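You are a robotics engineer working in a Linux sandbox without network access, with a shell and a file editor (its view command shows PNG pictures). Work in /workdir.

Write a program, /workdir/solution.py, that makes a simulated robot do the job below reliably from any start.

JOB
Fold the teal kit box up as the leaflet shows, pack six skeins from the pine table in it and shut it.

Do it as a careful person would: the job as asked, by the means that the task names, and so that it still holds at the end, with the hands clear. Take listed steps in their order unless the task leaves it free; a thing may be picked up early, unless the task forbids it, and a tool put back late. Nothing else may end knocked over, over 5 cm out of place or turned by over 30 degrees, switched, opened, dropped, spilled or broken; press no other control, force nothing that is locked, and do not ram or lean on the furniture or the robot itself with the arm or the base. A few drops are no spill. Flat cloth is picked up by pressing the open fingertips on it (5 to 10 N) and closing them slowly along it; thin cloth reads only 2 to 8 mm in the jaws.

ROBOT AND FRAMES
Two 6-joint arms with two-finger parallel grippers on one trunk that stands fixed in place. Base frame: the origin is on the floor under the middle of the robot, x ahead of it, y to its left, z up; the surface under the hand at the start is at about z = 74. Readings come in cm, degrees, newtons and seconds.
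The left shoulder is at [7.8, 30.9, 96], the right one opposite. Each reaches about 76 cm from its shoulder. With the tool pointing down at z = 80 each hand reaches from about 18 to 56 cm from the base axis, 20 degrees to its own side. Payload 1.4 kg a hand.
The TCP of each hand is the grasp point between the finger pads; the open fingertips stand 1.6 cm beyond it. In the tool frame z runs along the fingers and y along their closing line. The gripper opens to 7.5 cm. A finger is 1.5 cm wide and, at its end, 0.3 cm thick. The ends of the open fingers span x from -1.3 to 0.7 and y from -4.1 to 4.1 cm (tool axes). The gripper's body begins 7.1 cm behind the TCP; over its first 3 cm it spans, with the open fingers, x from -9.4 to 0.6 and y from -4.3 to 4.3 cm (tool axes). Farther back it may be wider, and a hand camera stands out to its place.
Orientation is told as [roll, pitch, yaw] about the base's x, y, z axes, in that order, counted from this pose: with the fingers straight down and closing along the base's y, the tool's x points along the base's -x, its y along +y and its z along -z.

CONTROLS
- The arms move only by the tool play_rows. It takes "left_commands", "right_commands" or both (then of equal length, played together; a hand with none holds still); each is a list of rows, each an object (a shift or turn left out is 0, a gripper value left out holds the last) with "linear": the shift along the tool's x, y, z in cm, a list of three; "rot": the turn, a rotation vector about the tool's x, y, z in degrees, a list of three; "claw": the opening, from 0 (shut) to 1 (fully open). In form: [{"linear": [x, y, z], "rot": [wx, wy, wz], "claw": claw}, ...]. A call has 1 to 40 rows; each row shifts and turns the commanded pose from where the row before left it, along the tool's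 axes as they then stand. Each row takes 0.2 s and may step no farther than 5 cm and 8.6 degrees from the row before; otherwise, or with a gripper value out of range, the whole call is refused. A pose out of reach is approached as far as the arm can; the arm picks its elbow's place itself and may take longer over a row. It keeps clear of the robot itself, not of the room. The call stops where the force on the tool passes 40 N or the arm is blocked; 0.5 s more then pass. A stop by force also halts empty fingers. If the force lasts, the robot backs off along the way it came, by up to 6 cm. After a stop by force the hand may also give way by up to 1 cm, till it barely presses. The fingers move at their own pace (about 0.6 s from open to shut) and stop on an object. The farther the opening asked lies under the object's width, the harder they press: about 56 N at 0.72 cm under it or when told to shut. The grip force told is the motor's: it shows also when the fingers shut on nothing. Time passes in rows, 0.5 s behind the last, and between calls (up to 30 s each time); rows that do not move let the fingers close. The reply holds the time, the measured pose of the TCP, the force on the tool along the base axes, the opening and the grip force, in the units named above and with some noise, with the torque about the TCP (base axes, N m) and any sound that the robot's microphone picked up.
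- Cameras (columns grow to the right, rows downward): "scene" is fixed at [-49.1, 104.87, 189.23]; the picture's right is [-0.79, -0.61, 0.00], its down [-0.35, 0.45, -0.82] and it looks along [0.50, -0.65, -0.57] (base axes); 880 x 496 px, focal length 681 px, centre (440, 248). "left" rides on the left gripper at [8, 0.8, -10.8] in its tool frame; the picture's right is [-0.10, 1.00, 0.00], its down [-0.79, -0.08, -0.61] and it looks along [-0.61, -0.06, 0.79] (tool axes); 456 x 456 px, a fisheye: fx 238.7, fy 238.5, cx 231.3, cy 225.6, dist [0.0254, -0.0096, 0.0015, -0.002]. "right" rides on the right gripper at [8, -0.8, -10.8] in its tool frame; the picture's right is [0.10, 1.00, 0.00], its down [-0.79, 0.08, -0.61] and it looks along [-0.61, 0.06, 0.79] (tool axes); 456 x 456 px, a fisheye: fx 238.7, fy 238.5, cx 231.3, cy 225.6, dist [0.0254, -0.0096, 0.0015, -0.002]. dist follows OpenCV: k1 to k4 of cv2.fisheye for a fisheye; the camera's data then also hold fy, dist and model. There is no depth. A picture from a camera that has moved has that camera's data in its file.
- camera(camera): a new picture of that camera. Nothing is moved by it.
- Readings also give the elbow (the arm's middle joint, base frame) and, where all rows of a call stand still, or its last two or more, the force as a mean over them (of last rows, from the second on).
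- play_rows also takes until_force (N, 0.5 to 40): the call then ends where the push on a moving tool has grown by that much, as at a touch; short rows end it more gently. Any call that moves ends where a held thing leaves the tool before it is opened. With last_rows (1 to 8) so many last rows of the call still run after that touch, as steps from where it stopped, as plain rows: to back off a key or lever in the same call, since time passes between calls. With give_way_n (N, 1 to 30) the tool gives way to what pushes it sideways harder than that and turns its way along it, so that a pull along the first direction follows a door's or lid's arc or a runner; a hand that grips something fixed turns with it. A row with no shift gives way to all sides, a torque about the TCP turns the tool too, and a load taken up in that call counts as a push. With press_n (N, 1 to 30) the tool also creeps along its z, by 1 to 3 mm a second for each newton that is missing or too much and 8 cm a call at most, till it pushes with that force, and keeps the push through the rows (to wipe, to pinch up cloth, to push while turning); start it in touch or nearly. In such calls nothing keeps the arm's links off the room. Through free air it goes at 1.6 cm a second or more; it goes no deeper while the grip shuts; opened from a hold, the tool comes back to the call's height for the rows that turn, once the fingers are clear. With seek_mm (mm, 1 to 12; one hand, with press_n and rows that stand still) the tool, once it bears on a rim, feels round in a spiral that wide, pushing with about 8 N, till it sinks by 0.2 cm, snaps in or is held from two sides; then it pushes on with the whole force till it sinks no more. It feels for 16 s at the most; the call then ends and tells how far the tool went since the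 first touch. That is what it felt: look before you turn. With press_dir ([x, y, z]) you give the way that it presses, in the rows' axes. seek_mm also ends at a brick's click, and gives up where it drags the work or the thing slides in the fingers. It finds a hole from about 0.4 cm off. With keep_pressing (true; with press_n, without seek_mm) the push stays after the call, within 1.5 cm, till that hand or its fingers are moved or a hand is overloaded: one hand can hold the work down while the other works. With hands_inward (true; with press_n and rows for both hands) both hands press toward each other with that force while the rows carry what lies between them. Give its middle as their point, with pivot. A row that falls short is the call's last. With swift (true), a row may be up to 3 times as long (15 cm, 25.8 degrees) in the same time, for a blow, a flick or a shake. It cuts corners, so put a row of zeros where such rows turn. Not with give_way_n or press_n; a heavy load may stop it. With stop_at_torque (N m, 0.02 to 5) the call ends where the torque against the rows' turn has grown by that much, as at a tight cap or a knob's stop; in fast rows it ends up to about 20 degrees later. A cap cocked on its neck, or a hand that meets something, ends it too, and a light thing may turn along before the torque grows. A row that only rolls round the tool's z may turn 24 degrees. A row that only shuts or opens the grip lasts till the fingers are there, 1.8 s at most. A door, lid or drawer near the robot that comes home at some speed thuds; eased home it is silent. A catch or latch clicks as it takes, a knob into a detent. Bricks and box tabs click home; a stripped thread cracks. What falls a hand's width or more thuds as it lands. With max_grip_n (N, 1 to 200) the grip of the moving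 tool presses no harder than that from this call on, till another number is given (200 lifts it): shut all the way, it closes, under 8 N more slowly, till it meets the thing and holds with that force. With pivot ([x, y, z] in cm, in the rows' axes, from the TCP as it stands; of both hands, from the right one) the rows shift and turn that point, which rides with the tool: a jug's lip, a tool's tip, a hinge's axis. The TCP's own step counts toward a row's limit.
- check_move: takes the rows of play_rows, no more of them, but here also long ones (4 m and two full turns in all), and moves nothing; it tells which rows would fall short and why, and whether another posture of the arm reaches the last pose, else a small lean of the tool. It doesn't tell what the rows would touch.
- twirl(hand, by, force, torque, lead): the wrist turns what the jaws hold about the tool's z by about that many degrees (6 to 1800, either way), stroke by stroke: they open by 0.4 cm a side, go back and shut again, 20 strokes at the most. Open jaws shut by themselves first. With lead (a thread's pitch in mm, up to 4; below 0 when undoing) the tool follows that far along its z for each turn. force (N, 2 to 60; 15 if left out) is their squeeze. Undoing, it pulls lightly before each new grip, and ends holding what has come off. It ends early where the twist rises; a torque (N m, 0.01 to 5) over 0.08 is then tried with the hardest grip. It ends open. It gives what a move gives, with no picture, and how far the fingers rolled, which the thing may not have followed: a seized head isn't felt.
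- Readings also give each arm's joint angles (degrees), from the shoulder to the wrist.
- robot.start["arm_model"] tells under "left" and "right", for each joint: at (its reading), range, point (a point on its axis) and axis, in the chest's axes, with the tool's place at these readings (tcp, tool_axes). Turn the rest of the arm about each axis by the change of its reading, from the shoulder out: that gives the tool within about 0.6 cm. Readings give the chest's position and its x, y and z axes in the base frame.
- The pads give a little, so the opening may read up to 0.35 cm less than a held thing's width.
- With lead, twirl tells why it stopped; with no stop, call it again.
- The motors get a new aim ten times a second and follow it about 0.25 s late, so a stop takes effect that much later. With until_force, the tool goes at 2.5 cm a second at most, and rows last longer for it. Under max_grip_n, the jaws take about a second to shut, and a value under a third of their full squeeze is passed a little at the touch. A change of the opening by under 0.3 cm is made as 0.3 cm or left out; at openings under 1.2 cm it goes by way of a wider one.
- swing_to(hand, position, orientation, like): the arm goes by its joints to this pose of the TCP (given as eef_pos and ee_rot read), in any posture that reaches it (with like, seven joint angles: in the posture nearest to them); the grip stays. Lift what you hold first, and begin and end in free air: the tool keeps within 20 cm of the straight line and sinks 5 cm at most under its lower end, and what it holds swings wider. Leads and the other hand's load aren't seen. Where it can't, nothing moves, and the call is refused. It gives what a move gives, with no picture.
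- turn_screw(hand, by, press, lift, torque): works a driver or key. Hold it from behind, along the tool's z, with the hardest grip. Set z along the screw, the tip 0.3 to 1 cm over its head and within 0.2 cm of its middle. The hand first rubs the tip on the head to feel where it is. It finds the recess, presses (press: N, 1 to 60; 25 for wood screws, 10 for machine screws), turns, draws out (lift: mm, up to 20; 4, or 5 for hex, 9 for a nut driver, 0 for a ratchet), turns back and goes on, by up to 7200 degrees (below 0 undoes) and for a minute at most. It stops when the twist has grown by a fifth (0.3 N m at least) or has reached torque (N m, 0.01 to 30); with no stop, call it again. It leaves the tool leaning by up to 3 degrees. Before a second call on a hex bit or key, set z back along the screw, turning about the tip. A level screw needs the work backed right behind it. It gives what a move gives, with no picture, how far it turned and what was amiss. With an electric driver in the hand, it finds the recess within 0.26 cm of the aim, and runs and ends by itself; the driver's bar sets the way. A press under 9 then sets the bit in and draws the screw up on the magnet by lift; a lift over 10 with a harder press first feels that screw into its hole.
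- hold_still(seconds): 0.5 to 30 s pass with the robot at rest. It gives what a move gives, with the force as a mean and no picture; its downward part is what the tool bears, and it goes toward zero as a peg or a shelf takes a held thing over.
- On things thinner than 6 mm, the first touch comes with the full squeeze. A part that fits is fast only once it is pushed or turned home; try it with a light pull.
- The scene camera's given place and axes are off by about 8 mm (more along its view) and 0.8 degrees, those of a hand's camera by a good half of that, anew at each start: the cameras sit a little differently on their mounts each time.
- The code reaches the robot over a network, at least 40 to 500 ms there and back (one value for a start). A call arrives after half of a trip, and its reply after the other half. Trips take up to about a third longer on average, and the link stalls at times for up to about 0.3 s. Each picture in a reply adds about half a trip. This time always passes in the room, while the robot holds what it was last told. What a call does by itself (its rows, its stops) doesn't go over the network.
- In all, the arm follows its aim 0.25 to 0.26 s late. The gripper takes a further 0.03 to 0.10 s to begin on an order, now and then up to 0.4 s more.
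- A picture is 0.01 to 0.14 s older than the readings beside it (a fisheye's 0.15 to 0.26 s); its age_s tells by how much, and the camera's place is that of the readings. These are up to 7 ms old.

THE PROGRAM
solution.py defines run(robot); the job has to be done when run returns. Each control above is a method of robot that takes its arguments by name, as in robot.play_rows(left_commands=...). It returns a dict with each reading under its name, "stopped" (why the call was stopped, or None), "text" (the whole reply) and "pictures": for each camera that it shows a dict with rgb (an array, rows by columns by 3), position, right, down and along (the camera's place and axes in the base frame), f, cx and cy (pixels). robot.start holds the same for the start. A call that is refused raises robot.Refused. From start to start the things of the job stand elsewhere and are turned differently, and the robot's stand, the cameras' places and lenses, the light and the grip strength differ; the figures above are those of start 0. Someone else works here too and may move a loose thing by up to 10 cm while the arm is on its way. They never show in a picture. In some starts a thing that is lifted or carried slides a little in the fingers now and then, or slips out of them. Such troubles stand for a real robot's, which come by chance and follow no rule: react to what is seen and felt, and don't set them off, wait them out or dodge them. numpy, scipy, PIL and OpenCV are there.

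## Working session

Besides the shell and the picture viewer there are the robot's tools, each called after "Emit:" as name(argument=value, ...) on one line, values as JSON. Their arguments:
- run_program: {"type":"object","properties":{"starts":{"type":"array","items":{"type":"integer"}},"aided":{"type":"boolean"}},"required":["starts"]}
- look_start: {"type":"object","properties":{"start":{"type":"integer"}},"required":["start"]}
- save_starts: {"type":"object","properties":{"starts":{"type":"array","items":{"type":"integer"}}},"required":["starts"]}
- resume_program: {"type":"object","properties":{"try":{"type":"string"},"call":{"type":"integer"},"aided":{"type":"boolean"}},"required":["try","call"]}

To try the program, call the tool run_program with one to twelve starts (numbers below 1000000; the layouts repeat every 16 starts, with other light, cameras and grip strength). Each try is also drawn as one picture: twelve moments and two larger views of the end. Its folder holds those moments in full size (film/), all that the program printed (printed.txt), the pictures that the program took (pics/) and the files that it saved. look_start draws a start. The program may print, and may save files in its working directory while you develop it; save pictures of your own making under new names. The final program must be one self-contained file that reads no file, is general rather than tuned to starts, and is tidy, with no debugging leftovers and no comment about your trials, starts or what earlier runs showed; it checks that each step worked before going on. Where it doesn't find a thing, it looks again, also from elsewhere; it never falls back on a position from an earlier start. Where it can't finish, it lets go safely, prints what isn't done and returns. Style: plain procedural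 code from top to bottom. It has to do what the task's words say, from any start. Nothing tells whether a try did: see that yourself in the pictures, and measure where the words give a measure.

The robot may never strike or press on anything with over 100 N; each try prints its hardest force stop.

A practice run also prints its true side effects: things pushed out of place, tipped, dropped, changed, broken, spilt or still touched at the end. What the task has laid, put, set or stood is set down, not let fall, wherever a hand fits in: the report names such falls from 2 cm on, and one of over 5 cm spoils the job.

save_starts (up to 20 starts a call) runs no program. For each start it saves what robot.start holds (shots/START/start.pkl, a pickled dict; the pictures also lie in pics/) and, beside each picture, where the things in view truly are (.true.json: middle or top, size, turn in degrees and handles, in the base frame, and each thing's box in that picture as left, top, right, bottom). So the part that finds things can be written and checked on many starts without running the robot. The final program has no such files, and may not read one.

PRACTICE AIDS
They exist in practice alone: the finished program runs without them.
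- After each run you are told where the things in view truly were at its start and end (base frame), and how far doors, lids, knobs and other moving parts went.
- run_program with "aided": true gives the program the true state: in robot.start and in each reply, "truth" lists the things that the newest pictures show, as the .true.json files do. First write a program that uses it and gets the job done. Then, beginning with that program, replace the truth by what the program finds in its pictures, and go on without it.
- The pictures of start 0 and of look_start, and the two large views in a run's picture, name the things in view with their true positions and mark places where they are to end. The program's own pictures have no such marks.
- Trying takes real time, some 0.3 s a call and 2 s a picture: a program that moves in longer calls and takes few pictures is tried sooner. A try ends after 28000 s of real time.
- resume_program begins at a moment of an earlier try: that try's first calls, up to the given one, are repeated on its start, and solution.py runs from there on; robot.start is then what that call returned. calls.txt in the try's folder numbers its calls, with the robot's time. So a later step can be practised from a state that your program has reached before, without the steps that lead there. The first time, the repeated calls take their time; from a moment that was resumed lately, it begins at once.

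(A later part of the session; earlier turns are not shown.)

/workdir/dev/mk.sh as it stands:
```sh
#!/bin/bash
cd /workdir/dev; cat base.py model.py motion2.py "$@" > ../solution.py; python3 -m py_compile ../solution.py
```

```bash
cd /workdir && cat mk.sh && wc -l src/*.py solution.py
```

```text
#!/bin/bash
# mk.sh [dev [UNTIL]] : build solution.py from src
cd /workdir; cat src/[a-z]_*.py > /tmp/all.py 2>/dev/null
cat $(ls src/[a-su-z]_*.py) > solution.py
if [ "$1" = dev ]; then cat src/dev.py >> solution.py; echo "UNTIL = '$2'" >> solution.py; fi
python3 -m py_compile solution.py && wc -l solution.py
   137 src/a_geometry.py
   107 src/b_card.py
   176 src/c_vision.py
   183 src/d_motion.py
   113 src/dev.py
   132 src/e_seeing.py
   168 src/f_space.py
   132 src/g_walls.py
    39 src/t_cal.py
    32 src/t_cal2.py
    45 src/t_cal3.py
    11 src/t_cal4.py
    43 src/t_cal5.py
    24 src/t_flat.py
    12 src/t_map.py
    28 src/t_map2.py
    44 src/z_run.py
  1193 solution.py
  2619 total
```

```bash
cd /workdir && cat src/a_geometry.py src/b_card.py src/c_vision.py
```

```text
"""Fold the teal kit box as its leaflet shows, pack six skeins in it and shut it.

Lengths are in cm, angles in degrees and forces in N. A hand is named by its side s: 1 is the left one, -1 the right one.
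Box axes: the origin is on the table under the middle of the floor panel, x runs toward the lid and y to the left.
"""
from types import SimpleNamespace

import cv2
import numpy as np
from scipy.ndimage import binary_fill_holes, distance_transform_edt, label, map_coordinates
from scipy.optimize import least_squares
from scipy.spatial.transform import Rotation

TABLE = 74.0
HAND = {1: 'left', -1: 'right'}
X, Y, Z = np.eye(3)

S = SimpleNamespace()   # what the program knows of the robot and of the box; begin() fills it


class GiveUp(Exception):
    """The job can't go on; the text tells why."""


class Mishap(Exception):
    """A step has gone wrong in a way that another try may mend."""


# ------------------------------------------------------------------ frames

def sind(a):
    return np.sin(np.radians(a))


def cosd(a):
    return np.cos(np.radians(a))


def unit(v):
    return v / np.maximum(np.linalg.norm(v, axis=-1, keepdims=True), 1e-9)


def rot(vector):
    """The matrix of a rotation vector."""
    return cv2.Rodrigues(np.radians(np.array(vector, float)))[0]


def rotvec(R):
    return Rotation.from_matrix(R).as_rotvec(degrees=True)


def frame(R=np.eye(3), p=(0, 0, 0)):
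    T = np.eye(4)
    T[:3, :3], T[:3, 3] = R, p
    return T


def nudge(v):
    """The frame of a shift v[:3] and a turn v[3:]."""
    return frame(rot(v[3:6]), v[:3])


def hinge(vector, point):
    """The frame of a turn about a point."""
    R = rot(vector)
    return frame(R, point - R @ point)


def on_table(x, y, heading=0.):
    return frame(rot(Z * heading), [x, y, TABLE])


def heading_of(T):
    return np.degrees(np.arctan2(T[1, 0], T[0, 0]))


def inv(T):
    return frame(T[:3, :3].T, -T[:3, :3].T @ T[:3, 3])


def apply(T, points):
    return np.asarray(points, float) @ T[:3, :3].T + T[:3, 3]


def blend(A, B, share):
    turn = rotvec(A[:3, :3].T @ B[:3, :3])
    return frame(A[:3, :3] @ rot(turn * share), A[:3, 3] + (B[:3, 3] - A[:3, 3]) * share)


# ------------------------------------------------------------------ arms

DOWN = np.diag([-1., 1., -1.])
TIP = frame(p=[0, 0, 1.6])          # from the TCP to the point between the fingertips
JOINTS = [0, 1, 3, 4, 5, 6]         # the readings that are real joints


def arm_model(start, s):
    model = start['arm_model'][HAND[s]]
    chest = frame(np.array(start['chest axes']).T, start['chest position'])
    tool = frame(Rotation.from_matrix(np.array(model['tool_axes']).T).as_matrix(), model['tcp'])
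    return SimpleNamespace(at=np.array(model['at'])[JOINTS], range=np.array(model['range'])[JOINTS], tool=chest @ tool,
                           point=apply(chest, np.array(model['point'])[JOINTS]),
                           axis=unit(np.array(model['axis'])[JOINTS] @ chest[:3, :3].T))


def chain(s, q):
    """The pose of the TCP at these joint angles, and a point on each joint's axis, and the axes."""
    arm, T, points, axes = S.arm[s], np.eye(4), [], []
    for axis, point, angle in zip(arm.axis, arm.point, q - arm.at):
        points.append(apply(T, point))
        axes.append(T[:3, :3] @ axis)
        T = T @ hinge(axis * angle, point)
    return T @ arm.tool, np.array(points), np.array(axes)


def joints_for(s, goal):
    """The joint angles for a pose of the TCP, whatever the joints' ranges; the elbow is straight if it is too far."""
    def flat(v):
        return complex(v[2], v[0])

    T0, p, a = S.straight[s]
    wrist0 = np.array([p[4, 0], p[5, 1], p[5, 2]])
    wrist = apply(goal @ inv(T0), wrist0) - p[0]
    turn = np.degrees(np.arctan2(wrist[1], wrist[0]))
    pitch, yaw, roll = Rotation.from_matrix(rot(-Z * turn) @ goal[:3, :3] @ T0[:3, :3].T).as_euler('YZX', degrees=True)
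    upper, fore = flat(p[2] - p[1]), flat(p[3] - p[2])
    span = complex(wrist[2], np.hypot(*wrist[:2])) - flat(p[1] - p[0]) - flat(wrist0 - p[3]) * np.exp(1j * np.radians(pitch))
    cosine = (abs(span) ** 2 - abs(upper) ** 2 - abs(fore) ** 2) / (2 * abs(upper) * abs(fore))
    bend = np.arccos(np.clip(cosine, -1, 1)) - np.angle(fore / upper)
    lean, bend = np.degrees([np.angle(span / (upper + fore * np.exp(1j * bend))), bend])
    return np.array([turn * a[0, 2], lean, 90 + bend, pitch - lean - bend, 90 + yaw * a[4, 2], roll * a[5, 0]])


def read_pose(reply, s):
    turn = Rotation.from_euler('xyz', reply[HAND[s] + '_ee_rot'], degrees=True).as_matrix()
    return frame(turn @ DOWN, reply[HAND[s] + '_eef_pos'])


# ------------------------------------------------------------------ the card

CARD = 0.25


def panel_table():
    """For each panel: its parent, a point on its crease, the way from the crease into it, and its outline when flat."""
    def whole(*half):
        return list(half) + [(x, -y) for x, y in half[::-1]]

    table = {'floor': (None, None, None, whole((-6.9, 9.65), (6.9, 9.65))),
             'front': ('floor', (-6.9, 0), (-1, 0), whole((-11.6, 9.65), (-6.9, 9.65))),
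             'rim': ('front', (-11.6, 0), (-1, 0), whole((-12.3, 9.35), (-11.6, 9.35))),
             'inner': ('rim', (-12.3, 0), (-1, 0), whole((-16.75, 3.65), (-17, 3.8), (-17, 6.8), (-16.75, 6.95), (-16.75, 9.2), (-12.3, 9.35))),
             'back': ('floor', (6.9, 0), (1, 0), whole((6.9, 9.65), (11.6, 9.65))),
             'lid': ('back', (11.6, 0), (1, 0), whole((11.6, 9.3), (24.4, 9.3))),
             'flap': ('lid', (24.4, 0), (1, 0), whole((24.4, 8.7), (28.2, 7.6)))}
    for s in HAND:
        for name, parent, at, way, outline in (
                ('side', 'floor', (0, 9.65), (0, 1), [(-6.55, 14.35), (6.55, 14.35), (6.55, 9.65), (-6.55, 9.65)]),
                ('front ear', ('side', s), (-6.55, 0), (-1, 0), [(-12.4, 13.2), (-10.8, 14.2), (-6.55, 14.2), (-6.55, 9.95), (-12.4, 9.95)]),
                ('back ear', ('side', s), (6.55, 0), (1, 0), [(6.55, 14.2), (10.3, 14.2), (11.9, 13.2), (11.9, 9.95), (6.55, 9.95)]),
                ('wing', 'lid', (0, 9.3), (0, 1), [(12.3, 9.3), (12.3, 9.8), (13.6, 11.4), (16.4, 13.1), (22.3, 13.1), (23.8, 9.7), (23.8, 9.3)])):
            table[name, s] = (parent, (at[0], s * at[1]), (way[0], s * way[1]), [(x, s * y) for x, y in outline][::s])
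    return table


PANELS = panel_table()
INDEX = {name: k for k, name in enumerate(PANELS)}


def cell(points):
    """Row and column of points of the flat blank in BLANK."""
    return tuple(np.clip(np.rint((np.moveaxis(np.asarray(points)[..., :2], -1, 0) + 32) * 20), 0, 1279).astype(int))


def draw_blank():
    """A map of the flat blank that holds each panel's index, and -1 off the card."""
    blank = np.full((1280, 1280), -1, np.int16)
    for name, panel in PANELS.items():
        cv2.fillPoly(blank, [np.column_stack(cell(panel[3])[::-1]).astype(np.int32)], INDEX[name])
    return blank


BLANK = draw_blank()


def sample_edges():
    """Points along the panels' outlines: their panel, place, outward normal, and whether the card is cut there."""
    rows = []
    for name, panel in PANELS.items():
        outline = np.array(panel[3])
        for a, b in zip(outline, np.roll(outline, -1, 0)):
            length = np.linalg.norm(b - a)
            normal = np.array([a[1] - b[1], b[0] - a[0]]) / length
            count = int(length / .7) if length > 1 else 0
            rows += [[INDEX[name], *(a + (b - a) * (k + .7) / (count + .4)), 0, *normal, 0] for k in range(count)]
    rows = np.array(rows)
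    return SimpleNamespace(panel=rows[:, 0].astype(int), point=rows[:, 1:4], normal=rows[:, 4:7],
                           cut=BLANK[cell(rows[:, 1:4] + .12 * rows[:, 4:7])] < 0)


def sample_faces():
    """Points spread over the panels."""
    grid = np.array([(x, y, CARD / 2) for x in np.arange(-16, 28, 1.35) for y in np.linspace(-13.4, 13.4, 19)])
    grid = grid[BLANK[cell(grid)] >= 0]
    return SimpleNamespace(panel=BLANK[cell(grid)], point=grid)


EDGES, FACES = sample_edges(), sample_faces()


def panel_frames(angles):
    """For each panel the frame that takes points of the flat blank to where they are with the creases at these angles."""
    frames = [np.eye(4)]
    for name, (parent, at, way, _) in list(PANELS.items())[1:]:
        fold = hinge(np.array([way[1], -way[0], 0]) * angles.get(name, 0), np.array([*at, CARD / 2]))
        frames.append(frames[INDEX[parent]] @ fold)
    return np.array(frames)


def placed(frames, panels, points, shift=1):
    """Where points of the flat blank (or directions, with shift 0) are on the folded card."""
    return np.einsum('nij,nj->ni', frames[panels, :3, :3], points) + shift * frames[panels, :3, 3]


def carried_by(crease):
    """The indices of the panels that turn with a crease."""
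    names = [crease]
    for name, panel in PANELS.items():
        if panel[0] in names:
            names.append(name)
    return [INDEX[name] for name in names]


def card_distance(frames, eye, targets, own=None):
    """How far from the eye the rays toward the targets meet the card, apart from each target's own panel."""
    starts = np.einsum('pji,pj->pi', frames[:, :3, :3], eye - frames[:, :3, 3])
    ways = np.einsum('pji,nj->npi', frames[:, :3, :3], unit(targets - eye))
    far = (CARD / 2 - starts[:, 2]) / (ways[..., 2] + 1e-9)
    panels = np.arange(len(frames))
    hit = (far > 0) & (BLANK[cell(starts + ways * far[..., None])] == panels)
    if own is not None:
        hit &= own[:, None] != panels
    return np.where(hit, far, np.inf).min(1)


# ------------------------------------------------------------------ pictures

def make_view(picture):
    """A picture with what the searches need of it: how teal it is, and where it shows card, wood, skeins or other things."""
    rgb = cv2.GaussianBlur(picture['rgb'].astype(np.float32), (0, 0), .6)
    red, green, blue = np.moveaxis(rgb, -1, 0)
    level = rgb.mean(-1) + 12
    teal = (green + blue) / 2 - red
    card = (teal > .33 * level) & (np.abs(blue - green) < .45 * teal + 4)
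    wood = (red - blue > .4 * level) & (green - blue > .35 * (red - blue)) & (red > .95 * green)
    other = cv2.morphologyEx((~card & ~wood).astype(np.uint8), cv2.MORPH_OPEN, cv2.getStructuringElement(cv2.MORPH_ELLIPSE, (7, 7)))
    axes = np.array([picture['right'], picture['down'], picture['along']]).T
    return SimpleNamespace(teal=teal, level=level, card=card, wood=wood, other=cv2.dilate(other, np.ones((3, 3))) > 0,
                           red=red - green > .75 * level, pink=(red - green > .6 * level) & (blue - green > .08 * level),
                           pose=frame(Rotation.from_matrix(axes).as_matrix(), picture['position']), dist=picture['dist'],
                           focal=np.array([picture['f'], picture['fy']]), centre=np.array([picture['cx'], picture['cy']]))


def distortion(view, angle):
    return 1 + sum(k * angle ** (2 * n + 2) for n, k in enumerate(view.dist))


def pixels(view, camera, points):
    """Where a camera with this frame shows the points."""
    p = apply(inv(camera), points)
    off = np.hypot(p[..., 0], p[..., 1]) + 1e-9
    angle = np.minimum(np.arctan2(off, p[..., 2]), 1.5)
    return p[..., :2] * (angle * distortion(view, angle) / off)[..., None] * view.focal + view.centre


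def rays(view, camera, uv):
    xy = (uv - view.centre) / view.focal
    angle = bent = np.linalg.norm(xy, axis=-1) + 1e-9
    for _ in range(5):
        angle = bent / distortion(view, angle)
    return np.concatenate([xy * (np.sin(angle) / bent)[..., None], np.cos(angle)[..., None]], -1) @ camera[:3, :3].T


def lookup(image, uv, order=0, outside=0):
    return map_coordinates(image, [uv[..., 1], uv[..., 0]], order=order, cval=outside)


def expected_edges(view, camera, angles, panels=None):
    """The points where a camera (in box axes) should see a teal face end, with their pixels and the way out in the picture."""
    pick = slice(None) if panels is None else np.isin(EDGES.panel, panels)
    panel, point, cut = EDGES.panel[pick], EDGES.point[pick].copy(), EDGES.cut[pick]
    frames, eye = panel_frames(angles), camera[:3, 3]
    out, up = placed(frames, panel, EDGES.normal[pick], 0), frames[panel, :3, 2]
    top = np.sum((eye - placed(frames, panel, point)) * up, 1) > CARD / 2
    point[:, 2] = CARD * top
    place = placed(frames, panel, point)
    far = np.linalg.norm(place - eye, axis=1)
    across = unit(np.cross(np.cross(out, up), place - eye))
    across *= np.sign(np.sum(across * out, 1))[:, None]
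    cut_width = np.maximum(np.sum(across * up, 1) * np.where(top, -CARD, CARD), 0)
    pixel = far / view.focal[0]
    hidden = card_distance(frames, eye, place - .1 * out, panel) < far - .3
    backed = np.isfinite(card_distance(frames, eye, place + across * (cut_width + 2.5 * pixel)[:, None], panel))
    uv = pixels(view, camera, place)
    along = unit(pixels(view, camera, place + .05 * np.cross(out, up)) - uv)
    way = np.column_stack([along[:, 1], -along[:, 0]])
    way *= np.sign(np.sum((pixels(view, camera, place + .05 * across) - uv) * way, 1))[:, None]
    use = ~hidden & (~backed | cut & (cut_width > .7 * pixel)) & np.all((uv > 4) & (uv < len(view.teal) - 5), 1)
    return SimpleNamespace(panel=panel[use], point=point[use], uv=uv[use], way=way[use], backed=backed[use])


def find_edges(view, edges, span):
    """How far out from each expected point the teal ends, within span pixels, and how clearly (0 for not at all, up to 1)."""
    steps = np.arange(-span - 3, span + 3.1, .5)
    uv = edges.uv[:, None] + edges.way[:, None] * steps[:, None]
    teal = lookup(view.teal, uv, 1)
    fall = teal[:, 4:-8] - teal[:, 8:-4]
    clear = fall / np.maximum(teal[:, 1:-11], 12) * lookup(view.card, uv[:, 1:-11])
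    clear *= ~lookup(view.other, uv[:, 12:], outside=1) & (edges.backed[:, None] | ~lookup(view.card, uv[:, 12:]))
    peak = np.pad((fall[:, 1:-1] >= fall[:, :-2]) & (fall[:, 1:-1] > fall[:, 2:]), ((0, 0), (1, 1)))
    clear = np.clip(clear * peak / np.where(edges.backed, .5, .9)[:, None], 0, 1)
    best = np.argmax(clear / (1 + (steps[6:-6] / span) ** 2), 1)
    rows = np.arange(len(best))
    before, at, after = (fall[rows, np.clip(best + k, 0, fall.shape[1] - 1)] for k in (-1, 0, 1))
    return steps[best + 6] + .25 * (before - after) / np.minimum(before - 2 * at + after, -1e-6), clear[rows, best]


def fit_card(view, camera, angles, doubt, spans, free=(), panels=None):
    """Fit the card to a picture.

    camera is the first guess of the camera in box axes, angles that of the creases, of which the free ones may change.
    doubt tells how far off the guess may be: the box by a shift and a turn, then the camera by a shift and a turn.
    """
    prior = np.r_[doubt[0], doubt[0], doubt[1], [doubt[2]] * 3, [doubt[3]] * 3, [10.] * len(free)]

    def unpack(v):
        box = frame(rot(Z * v[2]), [v[0], v[1], 0])
        return box, inv(box) @ camera @ nudge(v[3:9]), {**angles, **{n: angles.get(n, 0) + d for n, d in zip(free, v[9:])}}

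    def offsets(v):
        _, eye, creases = unpack(v)
        uv = pixels(view, eye, placed(panel_frames(creases), edges.panel, edges.point))
        return np.sum((uv - edges.uv) * edges.way, 1)

    v = np.zeros(len(prior))
    for span in spans:
        edges = expected_edges(view, *unpack(v)[1:], panels)
        found, clear = find_edges(view, edges, span)
        slopes = np.column_stack([offsets(v + step) * 100 for step in np.eye(len(v)) / 100])
        weight, change = (clear > .35) * clear * np.where(edges.backed, .4, 1) / max(1, span / 4) ** 2, np.zeros(len(v))
        for width in span * np.array([1, .6, .4, .3, .25]):
            share = weight / (1 + ((found - slopes @ change) / width) ** 2) ** 2
            firmness = slopes.T @ (slopes * share[:, None]) + np.diag(prior ** -2.)
            change = np.linalg.solve(firmness, slopes.T @ (share * found) - v / prior ** 2)
        v = v + change
    box, eye, creases = unpack(v)
    matched = (clear > .35) & (np.abs(found - slopes @ change) < 1.2)
    seen = ~lookup(view.other, edges.uv + 3 * edges.way) & ~lookup(view.other, edges.uv - 3 * edges.way)
    spread = np.sqrt(np.diag(np.linalg.inv(firmness)))
    return SimpleNamespace(box=box, camera=eye, angles=creases, matched=matched.sum(), share=(matched & seen).sum() / max(seen.sum(), 1),
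                           spread=spread[:3], unsure=dict(zip(free, spread[9:])))


def search_box(view, camera, angles, shift, turn):
    """The move of the box along the table, within these bounds, that best puts card on teal and its surroundings on wood."""
    frames, eye = panel_frames(angles), camera[:3, 3]
    inside = placed(frames, FACES.panel, FACES.point)[::2]
    grid = np.array([(x, y, 0) for x in np.arange(-24, 36, 2.) for y in np.arange(-22, 23, 2.)])
    clear = np.isinf(card_distance(frames, eye, grid))
    near = np.linalg.norm(grid[:, None, :2] - inside[:, :2], axis=2).min(1) < 5
    points, signs = np.r_[inside, grid[clear & near]], np.r_[np.ones(len(inside)), -np.ones(np.sum(clear & near))]
    evidence = view.card.astype(np.float32) - view.wood
    best = np.zeros(3)
    for reach, step, swing, stride in ((shift, 1.5, turn, 6), (1.5, .5, 6, 2)):
        shifts = best[:2] + np.mgrid[-reach:reach + .01:step, -reach:reach + .01:step].reshape(2, -1).T
        tries = []
        for angle in best[2] + np.arange(-swing, swing + 1, stride):
            moved = (points @ rot(Z * angle).T)[None] + np.pad(shifts, ((0, 0), (0, 1)))[:, None]
            scores = lookup(evidence, pixels(view, camera, moved)) @ signs
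            tries.append((scores.max(), *shifts[scores.argmax()], angle))
        best = np.array(max(tries)[1:])
    return frame(rot(Z * best[2]), [best[0], best[1], 0])


def crease_score(view, camera, angles, panels):
    """How well some panels of the card, with the creases at these angles, agree with a picture."""
    clear = find_edges(view, expected_edges(view, camera, angles, panels), 2)[1]
    pick = np.isin(FACES.panel, panels)
    faces = pixels(view, camera, placed(panel_frames(angles), FACES.panel[pick], FACES.point[pick]))
    return np.sum(clear[clear > .35]) - 2 * lookup(view.wood, faces).sum()


MAP_STEP = .25
MAP = np.moveaxis(np.mgrid[10:90:MAP_STEP, -60:50:MAP_STEP, TABLE:TABLE + 1], 0, -1)[:, :, 0]
SKEIN_RADIUS, SKEIN_HEIGHT = 2.4, 2.7


def on_map(image, points):
    """The values of a map of the table at these points."""
    return lookup(image, (np.asarray(points)[..., 1::-1] - MAP[0, 0, 1::-1]) / MAP_STEP, 1)


def skeins_in(view, camera, floor=0.):
    """The middles of the skeins that a picture shows whole, if they lie at this height over the table."""
    uv = pixels(view, camera, MAP + Z * (floor + SKEIN_HEIGHT / 2))
    wool = (lookup(view.red.astype(np.float32), uv, 1) > .5).astype(np.uint8)
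    for outline in cv2.findContours(wool, cv2.RETR_EXTERNAL, cv2.CHAIN_APPROX_SIMPLE)[0]:
        single = cv2.minEnclosingCircle(outline)[1] * MAP_STEP < 1.8 * SKEIN_RADIUS
        cv2.fillPoly(wool, [cv2.convexHull(outline) if single else outline], 1)
    pink, depth, found = lookup(view.pink, uv), distance_transform_edt(wool) * MAP_STEP, []
    while depth.max() > .85 * SKEIN_RADIUS:
        radius = depth.max()
        off = np.linalg.norm(MAP - MAP[np.unravel_index(depth.argmax(), depth.shape)], axis=-1)
        core = np.maximum(depth - radius + .5, 0) * (off < SKEIN_RADIUS)
        if radius < 1.35 * SKEIN_RADIUS and pink[off < SKEIN_RADIUS].mean() > .35:
            found.append(np.tensordot(core, MAP, 2) / core.sum())
        depth[off < 1.5 * SKEIN_RADIUS] = 0
    return found
```

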